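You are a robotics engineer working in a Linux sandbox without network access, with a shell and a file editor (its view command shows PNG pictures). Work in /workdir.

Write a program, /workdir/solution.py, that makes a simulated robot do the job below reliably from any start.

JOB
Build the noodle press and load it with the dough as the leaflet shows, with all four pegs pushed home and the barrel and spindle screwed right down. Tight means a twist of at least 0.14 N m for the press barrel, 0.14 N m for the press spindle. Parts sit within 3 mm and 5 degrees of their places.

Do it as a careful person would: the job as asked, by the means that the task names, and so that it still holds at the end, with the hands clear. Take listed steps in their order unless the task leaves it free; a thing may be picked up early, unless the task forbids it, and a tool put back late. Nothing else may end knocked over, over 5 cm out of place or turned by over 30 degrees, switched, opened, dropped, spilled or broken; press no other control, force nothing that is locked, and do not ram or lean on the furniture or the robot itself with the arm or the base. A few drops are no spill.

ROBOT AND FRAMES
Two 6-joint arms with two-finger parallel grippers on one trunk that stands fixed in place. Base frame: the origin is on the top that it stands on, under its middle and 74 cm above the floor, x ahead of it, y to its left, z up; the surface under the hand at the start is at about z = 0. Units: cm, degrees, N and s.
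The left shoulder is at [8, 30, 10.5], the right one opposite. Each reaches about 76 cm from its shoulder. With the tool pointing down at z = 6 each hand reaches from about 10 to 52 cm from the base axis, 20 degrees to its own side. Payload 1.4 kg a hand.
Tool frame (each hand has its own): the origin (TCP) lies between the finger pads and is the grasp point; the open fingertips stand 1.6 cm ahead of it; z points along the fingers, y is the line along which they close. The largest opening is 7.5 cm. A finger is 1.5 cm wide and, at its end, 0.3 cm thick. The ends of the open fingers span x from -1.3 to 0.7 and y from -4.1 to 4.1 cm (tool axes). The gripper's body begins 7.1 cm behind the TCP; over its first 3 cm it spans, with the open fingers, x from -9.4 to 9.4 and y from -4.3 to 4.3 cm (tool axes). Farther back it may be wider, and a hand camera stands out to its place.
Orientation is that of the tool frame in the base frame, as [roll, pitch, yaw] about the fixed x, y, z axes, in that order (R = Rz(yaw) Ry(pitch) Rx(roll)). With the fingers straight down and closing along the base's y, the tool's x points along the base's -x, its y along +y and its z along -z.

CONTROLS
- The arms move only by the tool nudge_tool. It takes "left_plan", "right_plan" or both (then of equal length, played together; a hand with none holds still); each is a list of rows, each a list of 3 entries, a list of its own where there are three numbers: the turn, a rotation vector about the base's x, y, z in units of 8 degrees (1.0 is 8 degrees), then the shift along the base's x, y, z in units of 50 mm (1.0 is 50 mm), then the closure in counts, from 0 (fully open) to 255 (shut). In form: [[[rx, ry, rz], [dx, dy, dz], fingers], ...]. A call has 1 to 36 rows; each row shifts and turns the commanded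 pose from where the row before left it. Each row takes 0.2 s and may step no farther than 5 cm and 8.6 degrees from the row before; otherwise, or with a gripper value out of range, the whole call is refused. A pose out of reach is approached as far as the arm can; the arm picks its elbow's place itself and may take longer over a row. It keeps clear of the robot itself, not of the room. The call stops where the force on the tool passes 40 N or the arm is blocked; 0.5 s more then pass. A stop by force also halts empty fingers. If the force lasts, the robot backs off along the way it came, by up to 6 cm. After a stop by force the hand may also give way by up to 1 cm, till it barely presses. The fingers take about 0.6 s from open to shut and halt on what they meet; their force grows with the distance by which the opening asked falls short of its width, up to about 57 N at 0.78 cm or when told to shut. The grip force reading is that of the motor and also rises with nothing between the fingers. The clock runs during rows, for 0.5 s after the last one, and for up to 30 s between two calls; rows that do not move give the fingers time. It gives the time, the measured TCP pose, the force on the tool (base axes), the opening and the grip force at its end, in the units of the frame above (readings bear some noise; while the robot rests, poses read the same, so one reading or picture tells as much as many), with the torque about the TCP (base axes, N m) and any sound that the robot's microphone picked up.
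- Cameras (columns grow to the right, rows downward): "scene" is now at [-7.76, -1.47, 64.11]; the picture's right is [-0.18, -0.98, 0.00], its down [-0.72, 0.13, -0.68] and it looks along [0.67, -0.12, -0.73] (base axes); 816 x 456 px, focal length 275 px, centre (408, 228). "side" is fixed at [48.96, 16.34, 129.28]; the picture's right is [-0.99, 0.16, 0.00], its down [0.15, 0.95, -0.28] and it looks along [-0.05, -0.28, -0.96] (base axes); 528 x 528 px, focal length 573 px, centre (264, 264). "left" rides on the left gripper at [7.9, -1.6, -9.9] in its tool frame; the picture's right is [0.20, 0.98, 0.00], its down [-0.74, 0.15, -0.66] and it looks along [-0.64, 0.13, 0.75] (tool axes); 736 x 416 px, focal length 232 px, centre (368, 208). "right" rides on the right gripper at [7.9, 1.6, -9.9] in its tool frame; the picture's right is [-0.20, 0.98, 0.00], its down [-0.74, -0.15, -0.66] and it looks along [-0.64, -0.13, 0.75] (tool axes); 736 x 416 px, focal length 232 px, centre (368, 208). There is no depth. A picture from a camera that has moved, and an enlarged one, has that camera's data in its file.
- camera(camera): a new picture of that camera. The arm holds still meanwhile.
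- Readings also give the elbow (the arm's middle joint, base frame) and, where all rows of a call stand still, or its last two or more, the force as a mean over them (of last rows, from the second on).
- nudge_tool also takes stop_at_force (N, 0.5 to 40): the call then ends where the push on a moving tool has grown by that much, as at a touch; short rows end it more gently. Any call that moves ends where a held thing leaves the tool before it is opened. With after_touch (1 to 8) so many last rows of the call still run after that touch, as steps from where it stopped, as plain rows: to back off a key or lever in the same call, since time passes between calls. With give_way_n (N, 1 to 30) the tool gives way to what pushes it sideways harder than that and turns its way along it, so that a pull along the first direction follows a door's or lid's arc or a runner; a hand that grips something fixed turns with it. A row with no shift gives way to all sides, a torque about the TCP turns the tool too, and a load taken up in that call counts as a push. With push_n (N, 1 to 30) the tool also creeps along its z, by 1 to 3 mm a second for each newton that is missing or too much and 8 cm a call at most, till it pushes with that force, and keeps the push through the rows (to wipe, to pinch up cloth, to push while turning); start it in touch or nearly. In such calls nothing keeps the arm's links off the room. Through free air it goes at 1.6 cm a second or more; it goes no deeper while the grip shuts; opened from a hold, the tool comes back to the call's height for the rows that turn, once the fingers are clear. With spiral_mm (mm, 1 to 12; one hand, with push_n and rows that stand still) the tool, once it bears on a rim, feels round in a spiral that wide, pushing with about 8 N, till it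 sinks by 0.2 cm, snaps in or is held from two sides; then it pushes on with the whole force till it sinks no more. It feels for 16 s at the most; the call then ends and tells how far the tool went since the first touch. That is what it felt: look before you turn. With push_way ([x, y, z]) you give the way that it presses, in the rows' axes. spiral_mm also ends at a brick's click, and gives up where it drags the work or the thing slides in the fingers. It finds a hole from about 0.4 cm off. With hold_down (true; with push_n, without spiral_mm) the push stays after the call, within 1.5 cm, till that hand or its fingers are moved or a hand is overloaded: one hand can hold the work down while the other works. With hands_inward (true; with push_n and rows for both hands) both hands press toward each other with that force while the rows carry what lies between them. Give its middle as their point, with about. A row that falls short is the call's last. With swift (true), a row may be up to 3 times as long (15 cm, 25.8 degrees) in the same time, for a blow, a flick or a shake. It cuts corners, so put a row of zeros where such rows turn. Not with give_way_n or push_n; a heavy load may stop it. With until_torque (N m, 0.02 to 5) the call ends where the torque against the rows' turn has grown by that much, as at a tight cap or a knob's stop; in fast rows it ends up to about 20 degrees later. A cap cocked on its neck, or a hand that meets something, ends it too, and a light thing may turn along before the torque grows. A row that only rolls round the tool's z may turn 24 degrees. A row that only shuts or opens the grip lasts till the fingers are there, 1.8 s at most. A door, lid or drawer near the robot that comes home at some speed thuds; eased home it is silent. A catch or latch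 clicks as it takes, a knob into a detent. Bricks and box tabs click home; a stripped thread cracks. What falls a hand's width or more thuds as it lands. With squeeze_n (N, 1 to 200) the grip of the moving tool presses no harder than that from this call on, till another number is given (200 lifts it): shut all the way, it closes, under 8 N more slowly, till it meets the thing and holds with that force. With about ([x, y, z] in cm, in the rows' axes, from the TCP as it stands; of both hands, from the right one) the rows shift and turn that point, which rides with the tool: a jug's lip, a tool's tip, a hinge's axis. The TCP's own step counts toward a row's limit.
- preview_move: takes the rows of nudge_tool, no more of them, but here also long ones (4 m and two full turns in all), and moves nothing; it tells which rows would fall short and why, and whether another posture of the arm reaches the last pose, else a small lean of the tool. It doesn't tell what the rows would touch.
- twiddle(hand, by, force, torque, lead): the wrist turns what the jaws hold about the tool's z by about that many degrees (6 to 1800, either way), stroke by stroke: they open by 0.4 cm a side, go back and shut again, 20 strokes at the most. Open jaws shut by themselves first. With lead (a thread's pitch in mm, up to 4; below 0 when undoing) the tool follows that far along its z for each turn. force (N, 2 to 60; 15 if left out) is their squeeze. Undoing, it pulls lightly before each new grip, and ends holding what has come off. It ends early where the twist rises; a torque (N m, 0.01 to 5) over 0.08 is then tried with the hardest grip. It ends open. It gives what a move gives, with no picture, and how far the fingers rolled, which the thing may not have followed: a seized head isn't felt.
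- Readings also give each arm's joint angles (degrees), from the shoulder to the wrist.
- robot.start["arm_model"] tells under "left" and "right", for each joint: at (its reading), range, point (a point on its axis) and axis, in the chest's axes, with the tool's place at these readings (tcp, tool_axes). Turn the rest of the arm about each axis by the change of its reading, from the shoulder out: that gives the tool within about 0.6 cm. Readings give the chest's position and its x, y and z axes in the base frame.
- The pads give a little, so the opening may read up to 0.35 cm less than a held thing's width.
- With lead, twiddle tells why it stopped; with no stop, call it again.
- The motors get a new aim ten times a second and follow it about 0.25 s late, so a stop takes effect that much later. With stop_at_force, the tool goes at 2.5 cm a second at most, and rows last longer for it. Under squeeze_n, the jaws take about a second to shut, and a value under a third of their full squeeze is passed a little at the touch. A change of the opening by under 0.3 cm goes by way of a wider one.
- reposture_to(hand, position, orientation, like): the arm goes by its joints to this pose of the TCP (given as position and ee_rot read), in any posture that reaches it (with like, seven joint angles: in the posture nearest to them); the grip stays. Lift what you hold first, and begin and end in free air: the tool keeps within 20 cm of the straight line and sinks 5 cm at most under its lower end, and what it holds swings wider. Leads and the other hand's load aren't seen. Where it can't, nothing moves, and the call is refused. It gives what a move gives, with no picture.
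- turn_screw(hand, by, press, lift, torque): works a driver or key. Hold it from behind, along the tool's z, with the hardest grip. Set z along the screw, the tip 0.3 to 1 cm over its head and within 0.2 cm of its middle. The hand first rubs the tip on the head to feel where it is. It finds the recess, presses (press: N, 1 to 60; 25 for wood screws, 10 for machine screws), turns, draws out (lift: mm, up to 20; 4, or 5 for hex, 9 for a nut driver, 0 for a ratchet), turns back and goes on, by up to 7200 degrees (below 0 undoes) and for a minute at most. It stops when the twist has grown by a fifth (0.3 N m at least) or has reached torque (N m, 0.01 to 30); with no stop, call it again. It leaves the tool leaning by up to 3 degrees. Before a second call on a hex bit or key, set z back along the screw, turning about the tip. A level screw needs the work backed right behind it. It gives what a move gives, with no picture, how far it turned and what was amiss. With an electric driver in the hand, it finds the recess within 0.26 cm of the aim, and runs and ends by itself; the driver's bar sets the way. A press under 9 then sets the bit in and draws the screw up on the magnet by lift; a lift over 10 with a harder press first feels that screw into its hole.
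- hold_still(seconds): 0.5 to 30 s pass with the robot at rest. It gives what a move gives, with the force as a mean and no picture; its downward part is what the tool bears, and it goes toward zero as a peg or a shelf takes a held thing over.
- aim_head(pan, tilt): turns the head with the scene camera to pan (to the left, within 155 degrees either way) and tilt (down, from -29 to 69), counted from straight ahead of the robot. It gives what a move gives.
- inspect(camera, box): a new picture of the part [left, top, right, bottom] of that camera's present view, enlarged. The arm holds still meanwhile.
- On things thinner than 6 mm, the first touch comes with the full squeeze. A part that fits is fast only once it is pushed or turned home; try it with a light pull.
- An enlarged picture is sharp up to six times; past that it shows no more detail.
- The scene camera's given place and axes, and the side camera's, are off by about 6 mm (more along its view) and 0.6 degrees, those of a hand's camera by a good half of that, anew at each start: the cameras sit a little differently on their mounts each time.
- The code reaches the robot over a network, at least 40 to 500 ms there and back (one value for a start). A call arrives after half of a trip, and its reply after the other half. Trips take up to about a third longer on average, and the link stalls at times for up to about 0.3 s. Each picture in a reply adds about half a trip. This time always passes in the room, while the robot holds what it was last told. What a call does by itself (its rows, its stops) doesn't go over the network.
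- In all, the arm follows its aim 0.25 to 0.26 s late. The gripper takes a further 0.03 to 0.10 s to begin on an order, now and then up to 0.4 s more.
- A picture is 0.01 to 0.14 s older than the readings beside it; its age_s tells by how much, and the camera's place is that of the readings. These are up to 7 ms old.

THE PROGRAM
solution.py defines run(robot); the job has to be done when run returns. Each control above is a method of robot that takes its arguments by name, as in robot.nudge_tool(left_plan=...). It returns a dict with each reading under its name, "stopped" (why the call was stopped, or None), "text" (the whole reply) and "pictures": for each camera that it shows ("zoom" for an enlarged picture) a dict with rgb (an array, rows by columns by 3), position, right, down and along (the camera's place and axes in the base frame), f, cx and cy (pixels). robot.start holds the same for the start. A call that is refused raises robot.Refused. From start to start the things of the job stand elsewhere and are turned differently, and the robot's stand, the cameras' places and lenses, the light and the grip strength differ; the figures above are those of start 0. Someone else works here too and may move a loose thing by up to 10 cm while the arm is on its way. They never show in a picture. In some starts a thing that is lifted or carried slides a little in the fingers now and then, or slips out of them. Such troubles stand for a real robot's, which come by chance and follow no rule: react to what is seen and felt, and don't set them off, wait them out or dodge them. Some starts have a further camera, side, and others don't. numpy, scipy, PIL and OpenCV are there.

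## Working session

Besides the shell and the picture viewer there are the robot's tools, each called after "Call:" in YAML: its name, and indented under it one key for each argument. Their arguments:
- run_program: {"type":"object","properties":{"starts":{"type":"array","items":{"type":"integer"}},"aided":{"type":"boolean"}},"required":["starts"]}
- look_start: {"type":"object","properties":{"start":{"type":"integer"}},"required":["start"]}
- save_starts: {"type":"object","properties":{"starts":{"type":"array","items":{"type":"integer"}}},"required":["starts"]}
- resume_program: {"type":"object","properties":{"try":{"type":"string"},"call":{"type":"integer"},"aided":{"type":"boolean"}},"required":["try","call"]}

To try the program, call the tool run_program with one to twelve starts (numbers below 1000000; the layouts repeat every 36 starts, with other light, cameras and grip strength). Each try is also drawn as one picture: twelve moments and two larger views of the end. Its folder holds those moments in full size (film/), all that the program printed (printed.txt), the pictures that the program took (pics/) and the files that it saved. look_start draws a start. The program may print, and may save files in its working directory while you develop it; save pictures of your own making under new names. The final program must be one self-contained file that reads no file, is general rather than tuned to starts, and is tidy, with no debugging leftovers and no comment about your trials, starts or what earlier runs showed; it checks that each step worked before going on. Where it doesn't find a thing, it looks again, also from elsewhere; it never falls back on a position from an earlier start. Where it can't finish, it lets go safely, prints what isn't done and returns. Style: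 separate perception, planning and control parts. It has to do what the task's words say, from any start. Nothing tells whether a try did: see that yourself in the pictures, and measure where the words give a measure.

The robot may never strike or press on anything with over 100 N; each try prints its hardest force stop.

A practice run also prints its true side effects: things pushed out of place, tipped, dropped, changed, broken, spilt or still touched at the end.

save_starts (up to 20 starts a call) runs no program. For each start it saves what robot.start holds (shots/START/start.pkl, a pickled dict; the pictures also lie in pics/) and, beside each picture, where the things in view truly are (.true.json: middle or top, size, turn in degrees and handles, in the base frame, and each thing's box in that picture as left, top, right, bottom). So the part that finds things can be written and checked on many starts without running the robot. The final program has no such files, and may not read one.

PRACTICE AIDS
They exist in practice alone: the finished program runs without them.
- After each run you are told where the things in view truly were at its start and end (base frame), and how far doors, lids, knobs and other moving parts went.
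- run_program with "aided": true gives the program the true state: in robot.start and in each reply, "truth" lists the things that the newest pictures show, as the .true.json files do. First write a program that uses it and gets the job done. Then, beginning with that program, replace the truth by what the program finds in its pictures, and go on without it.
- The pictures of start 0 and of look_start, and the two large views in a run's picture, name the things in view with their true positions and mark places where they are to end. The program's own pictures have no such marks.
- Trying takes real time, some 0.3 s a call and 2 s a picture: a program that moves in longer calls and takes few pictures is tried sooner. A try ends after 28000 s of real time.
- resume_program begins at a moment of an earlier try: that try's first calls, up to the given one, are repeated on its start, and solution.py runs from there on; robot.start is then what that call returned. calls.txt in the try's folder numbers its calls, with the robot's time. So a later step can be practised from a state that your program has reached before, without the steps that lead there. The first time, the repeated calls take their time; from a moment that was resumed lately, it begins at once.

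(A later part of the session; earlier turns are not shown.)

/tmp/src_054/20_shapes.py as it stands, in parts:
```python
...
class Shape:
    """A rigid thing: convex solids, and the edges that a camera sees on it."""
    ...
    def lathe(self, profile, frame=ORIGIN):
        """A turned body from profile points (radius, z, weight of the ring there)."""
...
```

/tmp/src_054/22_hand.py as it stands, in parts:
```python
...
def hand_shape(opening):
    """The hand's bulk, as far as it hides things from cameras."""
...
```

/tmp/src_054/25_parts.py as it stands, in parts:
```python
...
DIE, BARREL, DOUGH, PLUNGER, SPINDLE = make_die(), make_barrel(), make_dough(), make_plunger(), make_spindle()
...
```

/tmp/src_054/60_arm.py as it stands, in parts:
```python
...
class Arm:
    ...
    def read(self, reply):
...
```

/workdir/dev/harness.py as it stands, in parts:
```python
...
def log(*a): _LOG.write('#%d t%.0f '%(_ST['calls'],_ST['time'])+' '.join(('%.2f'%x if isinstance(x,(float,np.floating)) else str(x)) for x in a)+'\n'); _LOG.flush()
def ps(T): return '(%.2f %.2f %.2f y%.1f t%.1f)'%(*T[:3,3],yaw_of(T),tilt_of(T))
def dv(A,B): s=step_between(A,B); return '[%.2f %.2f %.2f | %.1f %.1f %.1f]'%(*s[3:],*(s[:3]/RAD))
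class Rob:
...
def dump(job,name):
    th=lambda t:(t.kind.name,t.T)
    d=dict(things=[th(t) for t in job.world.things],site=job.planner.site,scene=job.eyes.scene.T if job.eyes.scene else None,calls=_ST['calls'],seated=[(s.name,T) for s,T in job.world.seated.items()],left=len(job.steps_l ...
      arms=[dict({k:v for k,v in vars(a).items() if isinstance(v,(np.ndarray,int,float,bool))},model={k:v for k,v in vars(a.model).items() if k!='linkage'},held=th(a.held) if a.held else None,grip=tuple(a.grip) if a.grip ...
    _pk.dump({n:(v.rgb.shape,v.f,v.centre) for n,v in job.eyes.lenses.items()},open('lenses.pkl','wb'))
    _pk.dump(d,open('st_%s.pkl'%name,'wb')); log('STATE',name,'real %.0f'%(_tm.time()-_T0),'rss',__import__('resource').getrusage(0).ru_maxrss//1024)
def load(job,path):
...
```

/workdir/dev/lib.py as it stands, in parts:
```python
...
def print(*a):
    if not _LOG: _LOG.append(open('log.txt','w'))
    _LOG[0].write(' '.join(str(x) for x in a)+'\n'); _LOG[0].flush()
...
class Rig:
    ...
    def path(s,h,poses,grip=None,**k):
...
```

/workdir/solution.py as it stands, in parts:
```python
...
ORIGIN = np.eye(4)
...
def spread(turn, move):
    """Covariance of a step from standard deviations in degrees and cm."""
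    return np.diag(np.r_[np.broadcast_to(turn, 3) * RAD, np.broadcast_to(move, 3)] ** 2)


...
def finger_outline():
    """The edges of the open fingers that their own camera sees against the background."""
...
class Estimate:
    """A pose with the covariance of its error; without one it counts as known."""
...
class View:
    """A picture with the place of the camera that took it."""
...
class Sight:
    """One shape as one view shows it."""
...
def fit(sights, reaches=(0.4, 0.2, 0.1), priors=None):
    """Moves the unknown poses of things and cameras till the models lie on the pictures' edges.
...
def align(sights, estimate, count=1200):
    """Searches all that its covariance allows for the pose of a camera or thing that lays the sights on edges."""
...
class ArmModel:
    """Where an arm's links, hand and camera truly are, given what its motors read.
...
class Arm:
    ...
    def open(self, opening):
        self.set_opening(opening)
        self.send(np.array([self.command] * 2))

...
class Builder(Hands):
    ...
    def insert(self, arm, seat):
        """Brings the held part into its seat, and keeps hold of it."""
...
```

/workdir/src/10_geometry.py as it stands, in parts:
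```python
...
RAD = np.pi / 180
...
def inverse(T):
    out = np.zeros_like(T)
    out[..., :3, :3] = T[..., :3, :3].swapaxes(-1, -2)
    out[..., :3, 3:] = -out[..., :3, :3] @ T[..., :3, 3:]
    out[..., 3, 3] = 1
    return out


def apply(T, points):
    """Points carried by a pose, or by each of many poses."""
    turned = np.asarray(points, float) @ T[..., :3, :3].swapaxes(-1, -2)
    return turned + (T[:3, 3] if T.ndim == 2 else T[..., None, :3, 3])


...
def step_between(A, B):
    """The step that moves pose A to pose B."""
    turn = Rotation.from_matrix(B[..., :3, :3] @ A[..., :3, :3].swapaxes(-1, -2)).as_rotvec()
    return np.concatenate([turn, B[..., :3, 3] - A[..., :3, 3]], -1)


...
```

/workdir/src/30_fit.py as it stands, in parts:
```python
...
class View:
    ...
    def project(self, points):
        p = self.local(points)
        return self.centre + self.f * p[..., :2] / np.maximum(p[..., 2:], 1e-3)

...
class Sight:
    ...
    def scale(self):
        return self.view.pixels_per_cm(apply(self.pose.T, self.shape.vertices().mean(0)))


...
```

View /workdir/pics/b.jpg

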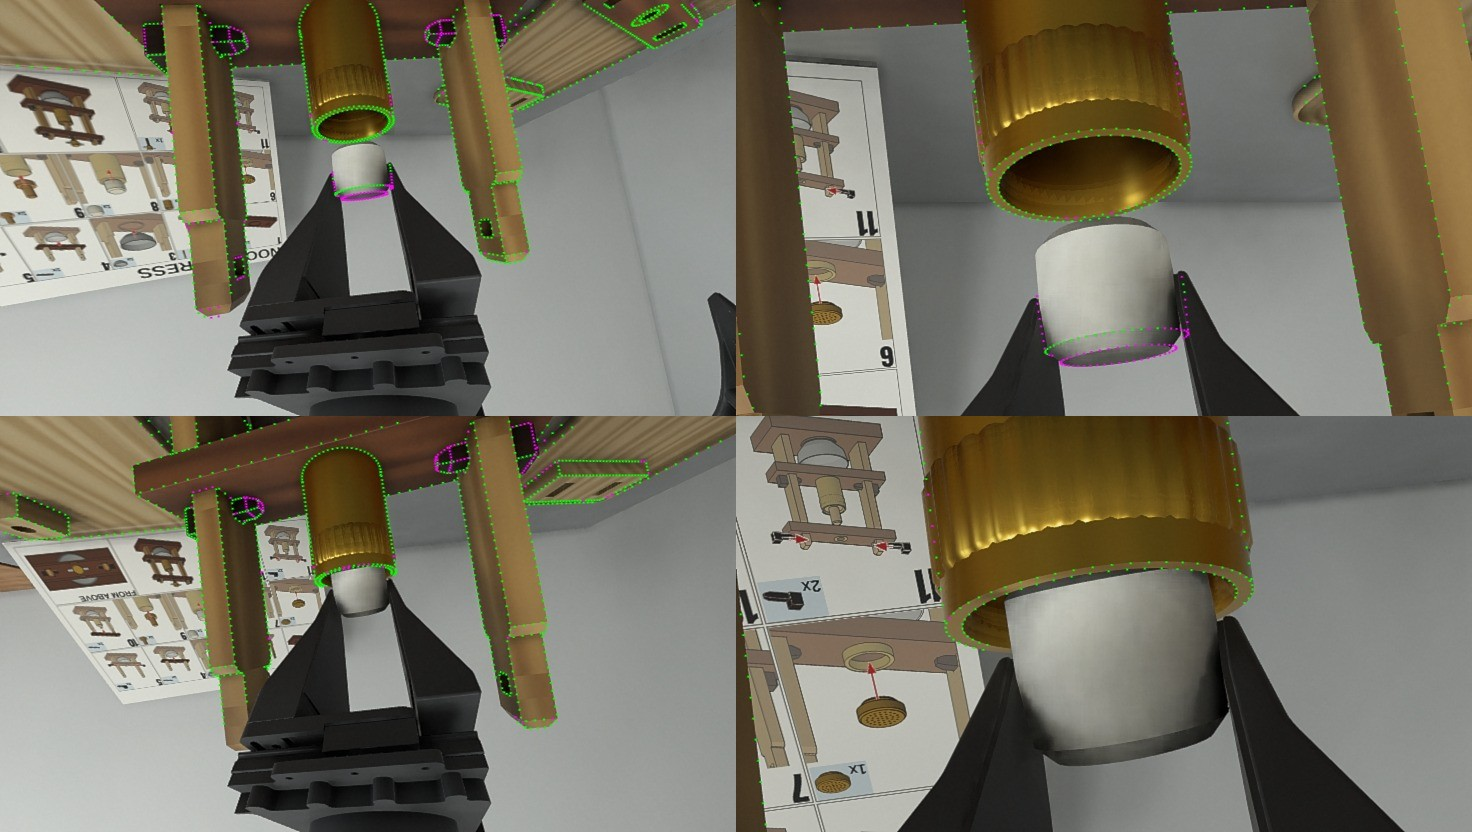

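View /workdir/pics/a.jpg

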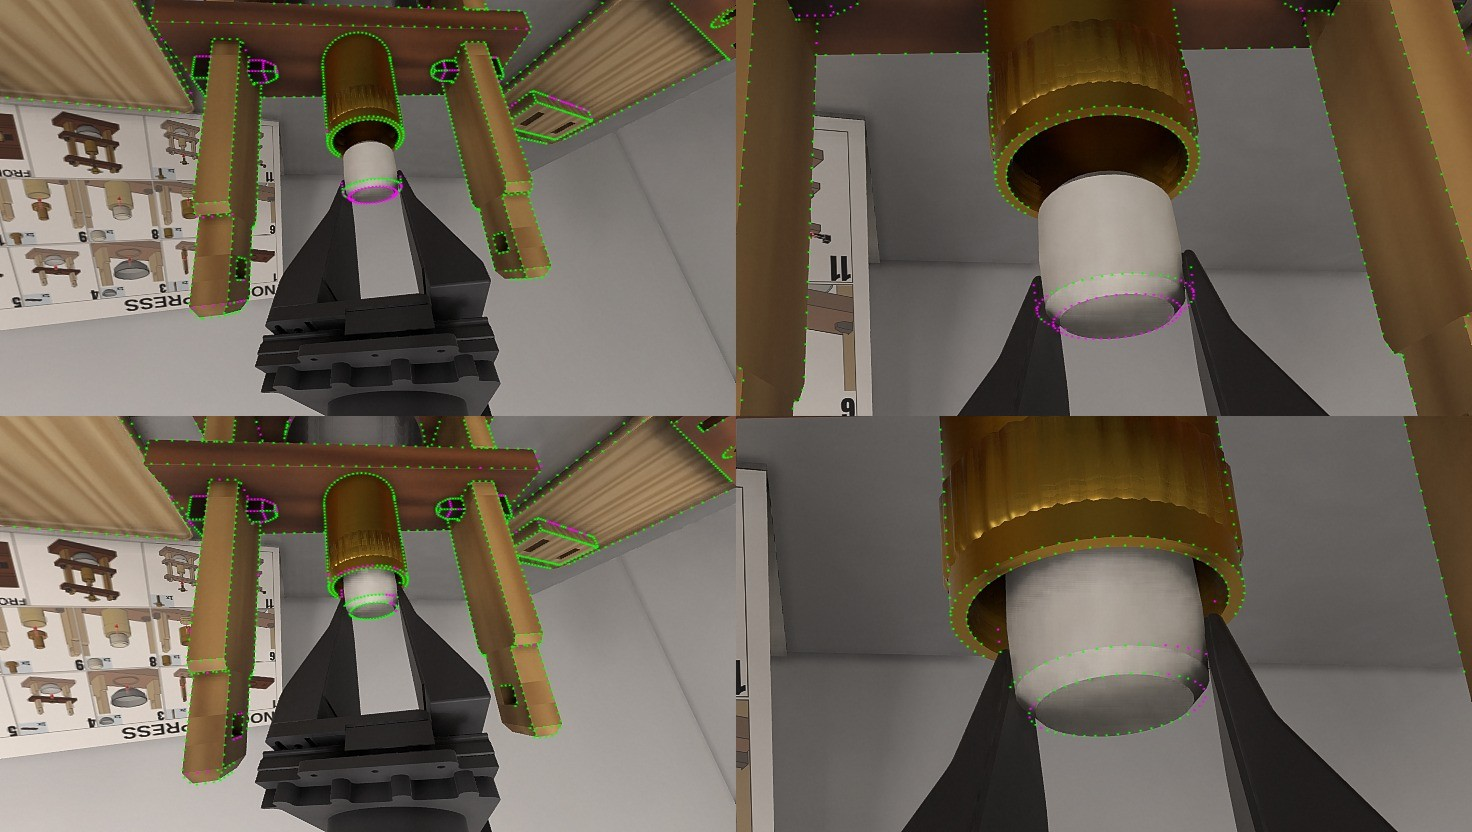

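```bash
cd /workdir && cat src/20_shapes.py; sed -n 1,75p src/25_parts.py; sed -n 200,300p src/30_fit.py
```

```text
# ======================================================================
# Models: shapes
# ======================================================================

def rectangle(hx, hy, z, x=0.0, y=0.0):
    return np.array([[x - hx, y - hy, z], [x + hx, y - hy, z], [x + hx, y + hy, z], [x - hx, y + hy, z]])


class Shape:
    """A rigid thing: convex solids, and the edges that a camera sees on it."""

    def __init__(self, spacing=0.3):
        self.spacing = spacing
        self.corners = []          # vertices of each convex solid
        self.planes = []           # its faces as rows (normal, offset)
        self.points = np.zeros((0, 3))
        self.tangents = np.zeros((0, 3))
        self.weights = np.zeros(0)
        self.cones = []            # (frame, r0, z0, r1, z1, spacing): their outlines depend on the view
        self._bounds = []

    def solid(self, corners):
        corners = np.asarray(corners, float)
        self.corners.append(corners)
        self.planes.append(np.unique(np.round(ConvexHull(corners).equations, 5), axis=0))
        return self

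    def block(self, low, high):
        return self.solid(list(itertools.product(*zip(low, high))))

    def _stack(self, rims, heights):
        """One solid for each run of rims between two steps."""
        cuts = [0] + [k + 1 for k in range(len(rims) - 1) if heights[k + 1] == heights[k]] + [len(rims)]
        for a, b in zip(cuts, cuts[1:]):
            self.solid(np.concatenate(rims[a:b]))

    def mark(self, points, tangents, weight):
        points = np.asarray(points, float)
        self.points = np.r_[self.points, points]
        self.tangents = np.r_[self.tangents, np.broadcast_to(tangents, points.shape)]
        self.weights = np.r_[self.weights, np.full(len(points), weight)]

    def line(self, a, b, weight=1.0):
        a, b = np.asarray(a, float), np.asarray(b, float)
        if length(b - a) > 0.2:
            count = int(np.ceil(np.clip(length(b - a) / self.spacing, 1, 30)))
            self.mark(a + np.outer((np.arange(count) + 0.5) / count, b - a), unit(b - a), weight)

    def loop(self, corners, weight=1.0):
        for a, b in zip(corners, np.roll(corners, -1, axis=0)):
            self.line(a, b, weight)

    def ring(self, radius, z, weight=1.0, frame=ORIGIN):
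        count = int(np.clip(2 * np.pi * radius / self.spacing, 16, 80))
        angle = np.arange(count) * 2 * np.pi / count
        c, s = np.cos(angle), np.sin(angle)
        self.mark(apply(frame, np.c_[radius * c, radius * s, np.full(count, z)]),
                  np.c_[-s, c, 0 * c] @ frame[:3, :3].T, weight)

    def loft(self, sections, frame=ORIGIN, weight=1.0):
        """A square bar from sections (z, half width along x, half width along y)."""
        rims = [apply(frame, rectangle(hx, hy, z)) for z, hx, hy in sections]
        for k, rim in enumerate(rims):
            near = [sections[n] for n in (k - 1, k + 1) if 0 <= n < len(sections)]
            for side in range(4):
                across = 2 if side % 2 == 0 else 1
                flush = len(near) == 2 and all(n[across] == sections[k][across] for n in near)
                if not flush:
                    self.line(rim[side], rim[(side + 1) % 4], weight * (1.0 if len(near) == 1 else 0.4))
        for lower, upper in zip(rims, rims[1:]):
            for a, b in zip(lower, upper):
                self.line(a, b, weight)
        self._stack(rims, [section[0] for section in sections])
        return self

    def lathe(self, profile, frame=ORIGIN):
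        """A turned body from profile points (radius, z, weight of the ring there)."""
        circle = rot_z(np.arange(16) * 22.5)[:, :3, 0]
        for radius, z, weight in profile:
            if weight:
                self.ring(radius, z, weight, frame)
        for (r0, z0, _), (r1, z1, _) in zip(profile, profile[1:]):
            if z1 - z0 > 0.35:
                self.cones.append((frame, r0, z0, r1, z1, self.spacing))
        self._stack([apply(frame, circle * r + UP * z) for r, z, _ in profile], [p[1] for p in profile])
        return self

    def joined(self, other, T):
        """A new shape of this one and another that stands in it at T."""
        both, back = Shape(), inverse(T)
        both.corners = self.corners + [apply(T, corners) for corners in other.corners]
        both.planes = self.planes + [planes @ back for planes in other.planes]
        both.points = np.r_[self.points, apply(T, other.points)]
        both.tangents = np.r_[self.tangents, other.tangents @ T[:3, :3].T]
        both.weights = np.r_[self.weights, other.weights]
        both.cones = self.cones + [(T @ cone[0],) + cone[1:] for cone in other.cones]
        return both

    def edges(self, eye):
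        """Points, tangents and weights of the edges and outlines for an eye in the shape's frame."""
        points, tangents, weights = [self.points], [self.tangents], [self.weights]
        for frame, r0, z0, r1, z1, spacing in self.cones:
            e = apply(inverse(frame), eye)
            cosine = (r0 + (r1 - r0) / (z1 - z0) * (e[2] - z0)) / max(length(e[:2]), 1e-6)
            if abs(cosine) < 0.98:
                count = int(np.ceil(np.hypot(z1 - z0, r1 - r0) / spacing))
                for side in (-1, 1):
                    angle = np.arctan2(e[1], e[0]) + side * np.arccos(cosine)
                    out = np.array([np.cos(angle), np.sin(angle), 0])
                    a, b = apply(frame, [out * r0 + UP * z0, out * r1 + UP * z1])
                    points.append(a + np.outer((np.arange(count) + 0.5) / count, b - a))
                    tangents.append(np.tile(unit(b - a), (count, 1)))
                    weights.append(np.ones(count))
        return np.concatenate(points), np.concatenate(tangents), np.concatenate(weights)

    def on_outline(self, eye, points, tangents):
        side = 0.06 * unit(np.cross(tangents, points - eye))
        left, right = (self.hides(eye, eye + 3 * (points + s * side - eye), 0.0) for s in (1, -1))
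        return left != right

    def visible_edges(self, eye, count):
        """About count edge points that the eye sees; those of the outline weigh most."""
        points, tangents, weights = self.edges(eye)
        seen = np.flatnonzero(~self.hides(eye, points))
        seen = seen[::len(seen) // count + 1]
        points, tangents = points[seen], tangents[seen]
        return points, tangents, np.where(self.on_outline(eye, points, tangents), 1.0, 0.6 * weights[seen])

    def hides(self, eye, points, grow=-0.02):
        """Which points lie behind the shape for this eye; all in the shape's frame."""
        hidden = np.zeros(len(points), bool)
        rays = points - eye
        heading = unit(rays)
        for planes, (centre, radius) in zip(self.planes, self.bounds()):
            aside = (centre - eye) @ (centre - eye) - (heading @ (centre - eye)) ** 2
            near = np.flatnonzero(aside < (radius + 2 * abs(grow)) ** 2)
            if len(near):
                start = planes[:, :3] @ eye + planes[:, 3] - grow
                rate = rays[near] @ planes[:, :3].T
                with np.errstate(divide='ignore', invalid='ignore'):
                    cross = -start / rate
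                enter = np.where(rate < 0, cross, 0).max(1)
                leave = np.where(rate >= 0, cross, 1).min(1)
                hidden[near] |= np.maximum(enter, 0) < np.minimum(leave, 1)
        return hidden

    def bounds(self):
        """A ball round each solid."""
        for corners in self.corners[len(self._bounds):]:
            centre = (corners.min(0) + corners.max(0)) / 2
            self._bounds.append((centre, np.linalg.norm(corners - centre, axis=1).max()))
        return self._bounds

    def vertices(self):
        return np.concatenate(self.corners)

    def middle(self):
        vertices = self.vertices()
        return (vertices.min(0) + vertices.max(0)) / 2

    def skin(self, spacing):
        """Evenly spread points on the edges and faces, to test the shape against others."""
        pool = [self.vertices(), self.points, self.core(400, 1.0)]
        kept = []
        for point in np.concatenate(pool):
            if not kept or np.linalg.norm(np.array(kept) - point, axis=1).min() > spacing:
                kept.append(point)
        return np.array(kept)

    def core(self, count, size=0.75):
        """Points inside the solids, each shrunk to this size."""
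        random = np.random.default_rng(0)
        areas = np.array([ConvexHull(corners).area for corners in self.corners])
        points = []
        for corners, share in zip(self.corners, areas / areas.sum()):
            a, b = corners[random.integers(len(corners), size=(2, int(count * share) + 1))]
            mixed = a + (b - a) * random.random((len(a), 1))
            points.append(corners.mean(0) + size * (mixed - corners.mean(0)))
        return np.concatenate(points)


class Obstacles:
    """Convex solids in the base frame."""
    FAR = 3.0

    def __init__(self, bodies):
        corners = [apply(T, points) for shape, T in bodies for points in shape.corners]
        self.planes = [planes @ inverse(T) for shape, T in bodies for planes in shape.planes]
        self.low = np.array([points.min(0) for points in corners]).reshape(-1, 3)
        self.high = np.array([points.max(0) for points in corners]).reshape(-1, 3)

    def gap(self, centres, radii=0.0):
        """For each row of balls, the least gap to the solids, up to FAR."""
        gaps = np.full(len(centres), self.FAR)
        reach = self.FAR + np.max(radii)
        low, high = centres.min(1) - reach, centres.max(1) + reach
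        near = np.all((low[:, None] < self.high) & (high[:, None] > self.low), -1)
        for k in np.flatnonzero(near.any(0)):
            rows, planes = near[:, k], self.planes[k].astype(np.float32)
            points = centres[rows].astype(np.float32)
            outside = (planes[:, :3] @ points.reshape(-1, 3).T + planes[:, 3:]).max(0).reshape(len(points), -1)
            gaps[rows] = np.minimum(gaps[rows], (outside - radii).min(1))
        return gaps


# ======================================================================
# Models: the parts of the press, where they go, and what else is on the table
# ======================================================================

# With a blind grip the hand camera can't see the part go into its seat.
Grip = namedtuple('Grip', 'pose width cost blind', defaults=[False])


def hand_at(point, heading, tilt, pad=(0.1, 0.9)):
    """The tool, leaning toward heading by tilt and closing level, with this spot (x, z) of its pads at point."""
    return shift(point) @ rot_z(heading) @ rot_y(180 - tilt) @ shift(-pad[0], 0, -pad[1])


def lowest_tip(T):
    return apply(T, [(x, 0, z) for x, z, _ in (FINGER_FRONT[0], FINGER_BACK[0])])[:, 2].min()


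def tips_at(x, floor, heading, tilt):
    """Like hand_at, above the point (x, 0), with the fingertips reaching down to floor."""
    T = hand_at((x, 0, 0), heading, tilt)
    return shift(0, 0, floor - lowest_tip(T)) @ T


def hand_over(point, floor, heading, tilt, pad):
    """Like hand_at, but no deeper than a floor lets the fingertips come."""
    T = hand_at(point, heading, tilt, pad)
    return shift(0, 0, max(floor + 0.22 - lowest_tip(T), 0)) @ T


LEANS = (-28, -18, 0, 20, 36, 46)      # how far the tool can lean when its fingertips are at the table

# A spot at which a part that has fallen over can be taken, and the axis along which the fingers shut there;
# a round spot has none.
Handle = namedtuple('Handle', 'point axis width')


class Kind:
    """A sort of thing. period is its symmetry about z in degrees, 0 if it is round.

    It is gripped with the force squeeze, under which a soft thing gets narrower by up to give.
    The spare grips only serve to move it from an awkward place; falls are the turns in which it may come to lie."""

    def __init__(self, name, shape, colour, period, grips=(), spare=(), falls=(), handles=(),
                 weight=0.0, squeeze=200.0, give=0.0):
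        self.name, self.shape, self.colour, self.period = name, shape, colour, period
        self.weight, self.squeeze, self.give = weight, squeeze, give
        self.grips, self.spare, self.handles = list(grips), list(spare), handles
        self.turns = rot_z(np.arange(0, 360, period or 15))
        self.rests = [ORIGIN] + [self.laid(turn) for turn in falls]
        corners = shape.vertices()
        self.skin = shape.skin(max(0.9, np.ptp(corners, axis=0).max() / 14))
        self.core = shape.core(30)
        self.bulk = length(np.ptp(corners, axis=0))
        foot = np.ptp(corners[corners[:, 2] < 0.1, :2], axis=0).min() / 2
        self.steady = 0.85 * np.arctan2(foot, self.core[:, 2].mean()) / RAD      # from this tilt it rights itself

    def laid(self, turn):
        """The thing turned so, with its lowest point on a surface and its middle over the origin."""
        middle = apply(turn, self.shape.middle())
        return shift(-middle[0], -middle[1], -apply(turn, self.shape.vertices())[:, 2].min()) @ turn

    def rescue_grips(self, T):
        """Grips from above on the thing as it lies at T."""
        corners, skin, grips = apply(T, self.shape.vertices()), apply(T, self.skin)[None], []
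        floor = corners[:, 2].min()
        for handle in self.handles:
            across = unit(np.cross(T[:3, 2], UP) + 1e-6 * T[:3, 1]) if handle.axis is None else T[:3, :3] @ handle.axis
            point, slope = apply(T, handle.point), abs(across[2])
            deep, shallow = [(0.5, (-0.2, 0.2))], [(0.9, (0.1, 0.9))]
            pads = deep * int(point[2] - floor > 1.3 and slope < 0.55) + shallow * int(slope * handle.width < 0.7)
            width = min(handle.width, np.ptp(corners[:, :2] @ unit(across[:2])))
            hand = pads and hand_shape(width + 0.5 + 5 * slope * (self.bulk > 12))
            for (cost, pad), side, lean in itertools.product(pads, (-90, 90), LEANS):
                g[slot[estimate]] = stiffness[estimate] @ step_between(expected[estimate], estimate.T)
            for sight, span in zip(seen, pixels):
                world, residual, weight, slope = sight.equations(share * span)
                J = np.zeros((len(world), size))
                for estimate, sign in ((sight.pose, 1), (sight.view.camera, -1)):
                    if estimate in slot:
                        J[:, slot[estimate]] = sign * np.c_[np.cross(world - estimate.T[:3, 3], slope), slope]
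                weight = weight / (0.9 ** 2 + (0.04 * sight.scale()) ** 2)
                H += J.T @ (J * weight[:, None])
                g += J.T @ (weight * residual)
            if size:
                step = -np.linalg.solve(H, g)
                for estimate in unknown:
                    estimate.T = moved(estimate.T, step[slot[estimate]])
    if size:
        cov = np.linalg.inv(H)
        for estimate in unknown:
            estimate.cov = cov[slot[estimate], slot[estimate]]
    return [sight.quality() for sight in sights]


def align(sights, estimate, count=1200):
    """Searches all that its covariance allows for the pose of a camera or thing that lays the sights on edges."""
    sights = [sight for sight in sights if sight.trace()]
    if not sights:
        return
    view, random = sights[0].view, np.random.default_rng(0)
    points = np.concatenate([apply(sight.pose.T, sight.points) for sight in sights])
    tangents, weights = (np.concatenate([getattr(sight, name) for sight in sights]) for name in ('along', 'weights'))
    chosen = random.permutation(len(points))[:350]
    points, tangents, weights = points[chosen], tangents[chosen], weights[chosen]
    root = np.linalg.cholesky(estimate.cov)

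    def pixels(draws):
        motions = moved(estimate.T, draws @ root.T) @ inverse(estimate.T)
        return view.project(apply(inverse(motions) if estimate is view.camera else motions, points))

    draws = np.r_[np.zeros((1, 6)), 1.2 * random.normal(size=(count, 6))]
    scatter = np.median(np.linalg.norm(pixels(draws[:50]) - view.project(points), axis=-1))
    for width in (0.45, 0.3, 0.2, 0.12, 0.07):
        edges = view.edge_map(np.clip(0.3 * width * scatter, 1.5, 8))
        score = edges.at(pixels(draws), tangents) @ weights / (weights.sum() + 10) - 0.002 * np.sum(draws ** 2, 1)
        best = draws[np.argsort(-score)[:count // 30]]
        draws = np.r_[best, np.repeat(best, 12, 0) + width * random.normal(size=(12 * len(best), 6))]
    estimate.T = moved(estimate.T, root @ best[0])


def find_bar(sights, spindle, proof):
    """Turns the spindle about its axis to where the views show its bar, and fits it there.

    A turn far from the expected one needs the share proof of the bar's edges borne out."""
    turns, scores = np.arange(-90, 90, 6), []
    for turn in turns:
        pose, expected = Estimate(spindle.T @ rot_z(turn)), abs(turn) < 15
        bars = [Sight(sight.view, SPINDLE_BAR, pose, [*sight.others, (sight.shape, pose)]) for sight in sights]
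        fit(bars, (0.18,))
        scores.append(sum(bar.weights @ (bar.support - (0.4 if expected else proof)) for bar in bars) + 3 * expected)
    spindle.T = spindle.T @ rot_z(turns[np.argmax(scores)])
    axis = np.r_[spindle.T[:3, 2], 0, 0, 0]
    spindle.cov = spread(0.05, 0.03) + np.outer(axis, axis) * (5 * RAD) ** 2
    quality = fit(sights, (0.18, 0.09))[-1]
    spindle.cov = None
    return quality


def locate(sights, estimate, doubts, reaches, good=0.74):
    """Fits one thing to its sights; while that fits badly, wider doubts are searched. Gives the quality."""
    start, results = estimate.T, []
    for stage, doubt in enumerate(doubts):
        estimate.T, estimate.cov = start, doubt
        if stage:
            align(sights[-1:], estimate, 400)
        results.append((fit(sights, reaches, {estimate: start})[-1] - 0.02 * stage, estimate.T))
        if results[-1][0] > good:
            break
    quality, estimate.T = max(results, key=lambda result: result[0])
    estimate.cov = None
    fit(sights, reaches[-1:])
    return quality
```

```bash
cd /workdir && cat src/60_arm.py | sed -n 1,240p; ls dev; cat runs/057_start27/pics/434_zoom.json
```

```text
# ======================================================================
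# Control: one arm
# ======================================================================

LOST = 'left the tool'      # the robot's words for a held thing that has slipped
HELD_BACK = 'the part has met something on its way'


class Mishap(Exception):
    """Something went otherwise than planned; a new look and another try may mend it."""

    def __init__(self, text, suspect=None):
        super().__init__(text)
        self.suspect = suspect      # a thing that isn't where it was thought to be


class Arm:
    """Moves an arm to true poses, making up for the lag of its joints."""
    ROW = np.array([3.8, 6.5, 12.0])      # cm, degrees of the tool and degrees of a joint in a row at full pace
    GIVE = np.array([0.72, 0.72, 0.72, 5.7, 5.7, 5.7])      # degrees that a joint gives for each N m
    DRIFT = 0.3      # the share of a long move's miss that is put down to the commanded pose, which isn't told

    def __init__(self, robot, side):
        self.robot, self.side, self.model = robot, side, ArmModel(side)
        self.linkage = self.model.linkage
        self.q = None
        self.read(robot.start)
        self.command = self.linkage.tool(self.q)
        self.aim = self.q                   # the posture last asked for
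        self.sense = np.zeros(6)            # the way that each joint last turned
        self.friction = np.array([0.22, 0.3, 0.25, 0.4, 0.27, 0.27])
        self.trim = np.zeros(6)
        self.fingers = 0
        self.held = None                    # a thing whose pose is given in the tool's frame
        self.grip = None
        self.taken = self.gripped = None    # the held thing's pose and the opening when it last came to rest
        self.fingers_seen = False

    def read(self, reply):
        roll, pitch, yaw = reply[self.side + '_ee_rot']
        q = self.linkage.solve(shift(reply[self.side + '_position']) @ rot_z(yaw) @ rot_y(pitch) @ rot_x(roll))
        if not np.isfinite(q).all():
            q = np.delete(reply[self.side + '_joint angles'], 2)
        if self.q is not None:
            self.model.travel(self.q, q)
        self.q, self.opening = q, reply[self.side + '_opening']
        self.torque = np.array(reply[self.side + '_wrist_torque'])

    @property
    def tool(self):
        return self.model.tool(self.q)

    def carry(self, thing):
        self.held, self.taken, self.gripped = thing, thing and thing.T, self.opening
        self.model.load = thing.kind.weight if thing else 0.0

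    def is_empty(self):
        """Whether the fingers have shut as far as they were told, with no part left to stop them."""
        least = OPEN * (1 - self.fingers / 255)
        return self.opening - least < min(0.25, (self.gripped - least) / 2)

    def load_points(self):
        return apply(self.held.T, self.held.kind.skin) if self.held else None

    def droop(self, q):
        return self.GIVE * (self.linkage.gravity(q, self.model.load) - self.linkage.gravity(q, 0.0))

    def commands_for(self, postures):
        return self.linkage.tool(np.clip(postures - self.droop(postures), self.linkage.LOW, self.linkage.HIGH))

    def send(self, commands, **options):
        """Plays commanded poses, one to a row. A few rows that the robot cuts short are passed over."""
        patience = 4
        while len(commands):
            commands = self.within_rows(commands)
            some = commands[:36]
            steps = step_between(np.r_[self.command[None], some[:-1]], some)
            rows = [[(step[:3] / (8 * RAD)).tolist(), (step[3:] / 5).tolist(), self.fingers] for step in steps]
            try:
                reply = self.robot.nudge_tool(**{self.side + '_plan': rows}, **options)
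            except self.robot.Refused as refusal:
                reply = dict(self.robot.hold_still(seconds=0.5), stopped=str(refusal))
            self.read(reply)
            stopped, short = reply['stopped'], re.search(r'out of reach.*?row (\d+)', reply['text'])
            self.command = self.commands_for(self.q) if stopped or short else some[-1]
            if LOST in (stopped or '') and not self.held and patience:      # it is known, or no part was carried
                commands, patience = commands[int(re.search(r'row (\d+)|$', stopped)[1] or 1) - 1:], patience - 1
                continue
            commands = commands[int(short[1]) + 1 if short else 36:]
            patience -= bool(short)
            if short and not (patience > 0 and len(commands)):
                stopped = 'the arm fell short of a pose'
            if self.held and (LOST in (stopped or '') or self.is_empty() or self.opening < self.gripped - 0.7):
                self.read(self.robot.hold_still(seconds=2))
                self.carry(None if self.is_empty() else self.held)
                stopped = stopped or 'the part has ' + LOST
            if stopped:
                self.command = self.commands_for(self.q)
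                self.break_off(stopped)

    def break_off(self, reason):
        self.aim, self.trim, self.sense = self.q, np.zeros(6), np.zeros(6)
        raise Mishap(reason)

    def lag(self):
        """How far the tool is from where it was last asked to be."""
        return distance_between(*self.linkage.tool(np.array([self.aim, self.q])))[0]

    def timed(self, postures, pace):
        """Postures for rows along a chain of postures, starting and ending gently."""
        fine = np.concatenate([np.linspace(a, b, int(np.abs(b - a).max() / 2) + 1, endpoint=False)
                               for a, b in zip(postures, postures[1:])] + [postures[-1:]])
        tools = self.linkage.tool(fine)
        steps = step_between(tools[:-1], tools[1:])
        sizes = np.c_[np.linalg.norm(steps[:, 3:], axis=1), np.linalg.norm(steps[:, :3], axis=1) / RAD,
                      np.abs(np.diff(fine, axis=0)).max(1)]
        clock = np.r_[0, np.cumsum((sizes / self.ROW).max(1) / pace + 1e-9)]
        for count in itertools.count(1):
            speeds = np.minimum(1, np.minimum(np.arange(1, count + 1), np.arange(count, 0, -1)) / 3.5)
            if speeds.sum() >= clock[-1]:
                times = np.cumsum(speeds) * clock[-1] / speeds.sum()
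                return np.stack([np.interp(times, clock, column) for column in fine.T], 1)

    def follow(self, postures, pace=1.0, free=True, **options):
        """Goes through postures. free says that the move ends touching nothing, so that its lag tells something."""
        start = self.aim
        rows = self.timed(np.r_[start[None], postures], pace)
        lags, anchor = [], start
        for q in rows:
            turned = np.abs(q - anchor) > 0.07
            self.sense = np.where(turned, np.sign(q - anchor), self.sense)
            anchor = np.where(turned, q, anchor)
            lags.append(self.friction * self.sense + self.trim * np.exp(-(length(q - start) / 25) ** 2))
        self.trim = lags[-1] - self.friction * self.sense
        self.aim = rows[-1]
        commands = self.commands_for(rows + lags)
        self.send(np.r_[commands, commands[-1:]], **options)
        if free and self.held and self.lag() > 2.5:
            self.break_off(HELD_BACK)
        if free:
            miss, far = self.aim - self.q, np.abs(self.aim - start) > 2
            lesson = np.clip(0.2 * miss * self.sense, -0.06, 0.06) * far
            self.friction = np.clip(self.friction + lesson, 0.08, 0.9)
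            unexplained = miss - np.clip(0.5 * miss, -0.2, 0.2)
            if length(self.aim - start) > 40 and not self.held:
                asked, reached = self.linkage.tool(np.array([self.aim, self.q]))
                self.command = moved(self.command, self.DRIFT * step_between(asked, reached))
                unexplained -= self.DRIFT * miss
            self.trim = np.clip(self.trim + unexplained - lesson * self.sense, -3, 3)

    def within_rows(self, commands):
        """The commands, with poses put between those that lie too far apart for one row."""
        chain = np.r_[self.command[None], commands]
        steps = step_between(chain[:-1], chain[1:])
        turns, shifts = np.linalg.norm(steps.reshape(-1, 2, 3), axis=2).T
        counts = np.maximum(shifts / 4.9, turns / RAD / 8.4)
        return np.concatenate([moved(T, np.outer(np.arange(1, n + 1) / n, step))
                               for T, step, n in zip(chain, steps, counts.astype(int) + 1)])

    def reaches(self, poses):
        return self.linkage.margin(self.model.solve(poses)) >= -3

    def trace(self, poses, pace=0.4, free=True, **options):
        """Moves the tool through true poses."""
        if not self.reaches(poses).all():
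            raise Mishap('a pose is out of reach')
        self.follow(self.model.solve(poses), pace, free, **options)

    def slide(self, T, pace=0.4, free=True, **options):
        """Moves the tool straight to a true pose."""
        self.trace(straight(self.model.tool(self.aim), T), pace, free, **options)

    def shake_loose(self):
        """Rocks the joints less and less, which leaves them in the middle of their friction's play."""
        swing = np.outer((1, -0.8, 0.6, -0.45, 0.3, -0.15, 0, 0), (2 * self.friction + 0.2) * (1, 1, -1, 1, 1, 1))
        self.sense = np.zeros(6)
        self.send(self.commands_for(self.aim + self.trim + swing))
        self.trim = np.clip(self.trim + 0.8 * (self.aim - self.q), -3, 3)

    def settle(self, T, tolerance=0.1, tries=3):
        """Slides to a pose in free air, and corrects what the joints' friction leaves over."""
        self.slide(T)
        for _ in range(tries):
            if self.off(T) < tolerance:
                break
            self.shake_loose()

    def off(self, T):
        """How far the fingers, and what they hold, are from where they would be with the tool at T."""
        points = np.array([(0, -3, 1), (0, 3, 1)])
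        if self.held:
            points = np.r_[points, apply(self.held.T, self.held.shape.vertices())]
        return np.linalg.norm(apply(self.tool, points) - apply(T, points), axis=1).max()

    def set_opening(self, opening):
        """The fingers take this opening during the next move."""
        self.fingers = int(round(255 * (1 - min(opening, OPEN) / OPEN)))

    def open(self, opening):
        self.set_opening(opening)
        self.send(np.array([self.command] * 2))

    def shut(self, squeeze, least=0.0):
        """Shuts the fingers with a force, but no farther than to the least opening."""
        self.set_opening(least)
        for _ in range(4):
            before = self.opening
            self.send(np.array([self.command] * 3), squeeze_n=squeeze)
            if squeeze > 8 or abs(self.opening - before) < 0.05:
                break
armdata.pkl
b.sh
det.py
det2.py
dry.py
dry2.py
dry3.py
e1.py
e2.py
e3.py
e4.py
e_dough.py
f1.py
f2.py
f3.py
f4.py
f5.py
f6.py
f7.py
f8.py
f9.py
harness.py
inject.py
k.py
kin.py
l.sh
lib.py
m1.py
m2.py
m3.py
maps.py
match.py
mk.sh
mont.py
off.py
pano.py
pfit.py
posts.py
pv.py
r1.py
r2.py
r3.py
r4.py
r5.py
r6.py
r7.py
sheet.py
site.py
sub.py
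sv.py
t1.py
t2.py
t3.py
t4.py
t5.py
t6.py
t7.py
tl.py
{"position": [23.98, 6.51, 20.54], "right": [-0.4425, 0.8902, 0.1084], "down": [0.122, -0.0599, 0.9907], "along": [0.8885, 0.4515, -0.0821], "f": 894.8, "cx": 377.6, "cy": 373.6, "age_s": 0.022}
```

```bash
cd /workdir && cat > dev/dough_set.py <<'E'
import os; os.environ['OMP_NUM_THREADS']='1'
import sys,glob,json,pickle,numpy as np,cv2
sys.path.insert(0,'/workdir'); import solution as S
from solution import *
cv2.setNumThreads(1)
def pic(f):
    d=json.load(open(f[:-4]+'.json')); d['rgb']=np.ascontiguousarray(cv2.imread(f)[...,::-1]); return d
def one(run):
    calls=[l.split()[-1] for l in open(run+'/calls.txt')]
    fs=[f for f in sorted(glob.glob(run+'/pics/*.png'),key=lambda f:int(os.path.basename(f).split('_')[0])) if not os.path.basename(f).startswith('000')]
    idx=[i for i,c in enumerate(calls) if c in('camera','inspect')]
    if len(idx)!=len(fs): return run,len(idx),len(fs)
    mounts={}
    for side in('left','right'):
        m0=ArmModel(side).mount
        for f in [f for f in fs if side in f][:3]:
            mount=Estimate(m0,spread(.3,.3)); s=Sight(View(pic(f),mount),finger_outline(),Estimate(ORIGIN)); align([s],mount); q,=fit([s],(.3,.15,.1),{mount:m0})
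            if q>.45: mounts[side]=mount.T; break
    out=[]
    for n,i in enumerate(idx):
        if calls[i]=='inspect' and calls[i-1]=='nudge_tool':
            k=n-2; grp=[]
            while k>0 and ('left' in fs[k] or 'right' in fs[k]) and 'zoom' in fs[k+1]:
                side='left' if 'left' in fs[k] else 'right'
                wide,zoom=pic(fs[k]),pic(fs[k+1])
                if wide['position'][2]<17: break
                grp.insert(0,(fs[k],fs[k+1])); k-=2
            if grp: out.append(dict(run=run,side=side,mount=mounts[side],pics=grp,check=fs[n]))
    return out
if __name__=='__main__':
    from multiprocessing import Pool
    runs=[r for n in('043','047','053','054','057') for r in sorted(glob.glob('/workdir/runs/%s_start*'%n))]
    res=Pool(4).map(one,runs); D=[]
    for r in res:
        if isinstance(r,tuple): print(r)
        else: D+=r
    pickle.dump(D,open('/tmp/dough.pkl','wb'))
    for d in D: print(d['run'][-11:],d['side'],len(d['pics']),os.path.basename(d['pics'][0][0]),end=' | ')
E
nproc; time python dev/dough_set.py
```

```text
2
/043_start0 right 2 477_right.png | /043_start1 right 2 439_right.png | 043_start10 right 2 457_right.png | 043_start13 right 2 451_right.png | 043_start17 right 3 523_right.png | /043_start2 right 2 460_right.png | 043_start24 right 2 474_right.png | /043_start7 left 3 484_left.png | /043_start8 left 3 466_left.png | 053_start39 right 2 462_right.png | 053_start41 right 2 536_right.png | 053_start42 right 2 483_right.png | 053_start45 right 3 495_right.png | 053_start47 right 3 551_right.png | 053_start50 right 2 436_right.png | 053_start54 right 2 482_right.png | 053_start56 right 2 456_right.png | 053_start61 right 2 664_right.png | 054_start41 right 3 643_right.png | 054_start44 left 3 450_left.png | 054_start46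 right 2 470_right.png | 054_start47 right 3 528_right.png | 054_start48 right 2 456_right.png | 054_start51 right 2 458_right.png | 054_start55 right 2 471_right.png | 054_start61 right 2 597_right.png | 057_start26 left 3 512_left.png | 057_start27 right 10 426_right.png | 057_start28 right 2 478_right.png | 057_start29 right 2 464_right.png | 057_start30 right 2 512_right.png | 057_start31 right 9 460_right.png | 057_start32 right 3 444_right.png | 057_start33 right 2 519_right.png | 057_start34 right 3 509_right.png | 057_start35 right 3 496_right.png | 
real	0m5.776s
user	0m9.494s
sys	0m0.676s
```

```bash
cd /workdir && cat > dev/dough_fit.py <<'E'
exec(open('/workdir/dev/dough_set.py').read().split('def one')[0])
D=pickle.load(open('/tmp/dough.pkl','rb'))
def dv(A,B): s=step_between(A,B); return '[%.2f %.2f %.2f | %.1f %.1f %.1f]'%(*s[3:],*(s[:3]/RAD))
def views_of(d,k):
    back=inverse(d['mount']); riders=[(hand_shape(3.1),back,.12)]
    return [View(pic(f),Estimate(d['mount']),[],list(riders)) for f in d['pics'][k]]
def squashed(sx,sy,sz=1.0):
    M=np.diag([sx,sy,sz,1.0]); sh=Shape(0.2)
    inv0=S.inverse
    sh.lathe([(1.42,0,.3),(1.75,.3,.6),(1.8,1.4,0),(1.75,2.5,1),(1.42,2.8,1)],M)
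    return sh
def draw(v,sights,T,shape):
    im=v.rgb.copy(); s=Sight(v,shape,Estimate(T)); fit([s],(.09,))
    for p,w in zip(v.project(apply(T,s.points)),s.support): cv2.circle(im,(int(p[0]*16),int(p[1]*16)),20,(0,255,0) if w>.5 else (255,0,255),-1,cv2.LINE_AA,4)
    c=v.project(apply(T,[(0,0,1.4)]))[0]; r=int(2.8*s.scale()); im=cv2.getRectSubPix(im,(2*r,2*r),(float(c[0]),float(c[1])))
    return cv2.resize(im,(250,250),interpolation=cv2.INTER_AREA)
def nominal(d):
    vs=views_of(d,0); best=[]
    for gi,g in enumerate(DOUGH.grips):
        e=Estimate(inverse(g.pose),spread(.5,.15)); q=fit([Sight(v,DOUGH.shape,e) for v in vs],(.35,.18,.09))[-1]; best.append((q,gi,e.T))
    return sorted(best,key=lambda b:-b[0])
def sheet(ims,cols=6,name='a'):
    while len(ims)%cols: ims.append(ims[0]*0)
    cv2.imwrite('/workdir/pics/%s.jpg'%name,np.concatenate([np.concatenate(ims[i:i+cols],1) for i in range(0,len(ims),cols)])[...,::-1],[1,90])
if __name__=='__main__':
    ims=[]
    for d in D:
        b=nominal(d); d['grip']=b[0][1]; T0=inverse(DOUGH.grips[b[0][1]].pose)
        print(d['run'][-11:],b[0][1],'%.2f %.2f'%(b[0][0],b[1][0]),dv(T0,b[0][2]))
        im=draw(views_of(d,0)[1],None,T0,DOUGH.shape); cv2.putText(im,d['run'][-11:]+' g%d'%d['grip'],(3,12),0,.45,(255,0,0)); ims.append(im)
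    sheet(ims); pickle.dump(D,open('/tmp/dough.pkl','wb'))
E
time python dev/dough_fit.py
```

```text
/043_start0 2 0.71 0.67 [-0.17 0.04 -0.26 | -0.1 -0.3 0.1]
/043_start1 3 0.71 0.53 [-0.31 -0.09 0.05 | 0.2 -0.1 -0.2]
043_start10 3 0.67 0.56 [-0.34 0.03 0.25 | -0.2 -0.4 0.2]
043_start13 2 0.68 0.66 [0.30 0.03 -0.13 | -0.3 -0.2 0.2]
043_start17 2 0.70 0.59 [0.13 -0.15 -0.23 | 0.3 -0.2 -0.2]
/043_start2 2 0.66 0.64 [-0.11 -0.00 -0.23 | -0.5 -0.2 0.3]
043_start24 2 0.71 0.68 [0.02 0.02 -0.17 | -0.1 -0.7 0.1]
/043_start7 1 0.57 0.55 [0.04 0.16 0.29 | -0.4 -0.2 0.1]
/043_start8 2 0.68 0.64 [-0.05 0.05 -0.44 | -0.1 -0.1 0.1]
053_start39 3 0.66 0.52 [-0.23 0.20 -0.08 | -0.2 0.1 0.2]
053_start41 3 0.67 0.52 [-0.25 0.20 -0.03 | -0.4 0.3 0.4]
053_start42 2 0.68 0.65 [0.08 -0.01 0.15 | -0.4 0.0 0.2]
053_start45 3 0.69 0.43 [-0.04 -0.04 0.40 | -0.0 0.1 0.0]
053_start47 3 0.62 0.52 [-0.33 0.04 0.56 | -0.3 0.2 0.3]
053_start50 2 0.60 0.53 [0.11 -0.15 0.14 | 0.1 0.2 -0.0]
053_start54 2 0.67 0.60 [-0.25 -0.12 -0.03 | 0.3 0.1 -0.2]
053_start56 2 0.69 0.66 [-0.19 0.04 -0.16 | -0.2 0.1 0.2]
053_start61 3 0.72 0.55 [-0.23 0.04 -0.04 | -0.0 -0.2 0.0]
054_start41 3 0.67 0.55 [-0.19 0.20 -0.13 | -0.3 0.2 0.3]
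054_start44 1 0.64 0.63 [-0.18 0.10 0.23 | 0.1 0.4 -0.1]
054_start46 3 0.72 0.58 [-0.32 0.13 -0.04 | -0.3 0.0 0.3]
054_start47 3 0.65 0.60 [-0.27 0.04 0.04 | 0.1 0.0 -0.1]
054_start48 2 0.68 0.65 [0.22 0.03 0.08 | -0.4 0.3 0.3]
054_start51 1 0.60 0.57 [-0.06 -0.10 0.66 | -0.2 0.4 0.1]
054_start55 3 0.63 0.56 [-0.16 0.00 -0.04 | -0.0 0.0 0.0]
054_start61 2 0.69 0.68 [0.08 0.03 0.08 | -0.2 0.3 0.1]
057_start26 3 0.76 0.55 [-0.11 -0.09 -0.09 | 0.3 0.0 -0.3]
057_start27 3 0.61 0.48 [-0.48 0.03 0.50 | 0.4 0.0 -0.4]
057_start28 3 0.69 0.57 [-0.48 -0.07 0.43 | -0.3 -0.0 0.3]
057_start29 3 0.69 0.56 [-0.13 0.03 -0.03 | -0.1 -0.1 0.1]
057_start30 2 0.70 0.63 [0.02 0.00 0.33 | 0.4 -0.2 -0.2]
057_start31 3 0.68 0.62 [-0.19 -0.03 0.40 | -1.0 -1.3 1.0]
057_start32 3 0.64 0.51 [-0.49 -0.04 0.45 | -0.3 0.2 0.3]
057_start33 3 0.71 0.60 [-0.13 -0.00 0.03 | -0.2 0.1 0.2]
057_start34 3 0.66 0.53 [-0.46 0.02 0.28 | -0.2 -0.2 0.2]
057_start35 3 0.50 0.43 [0.28 0.21 0.12 | -0.4 1.2 0.4]
real	0m4.273s
user	0m4.077s
sys	0m0.192s
```

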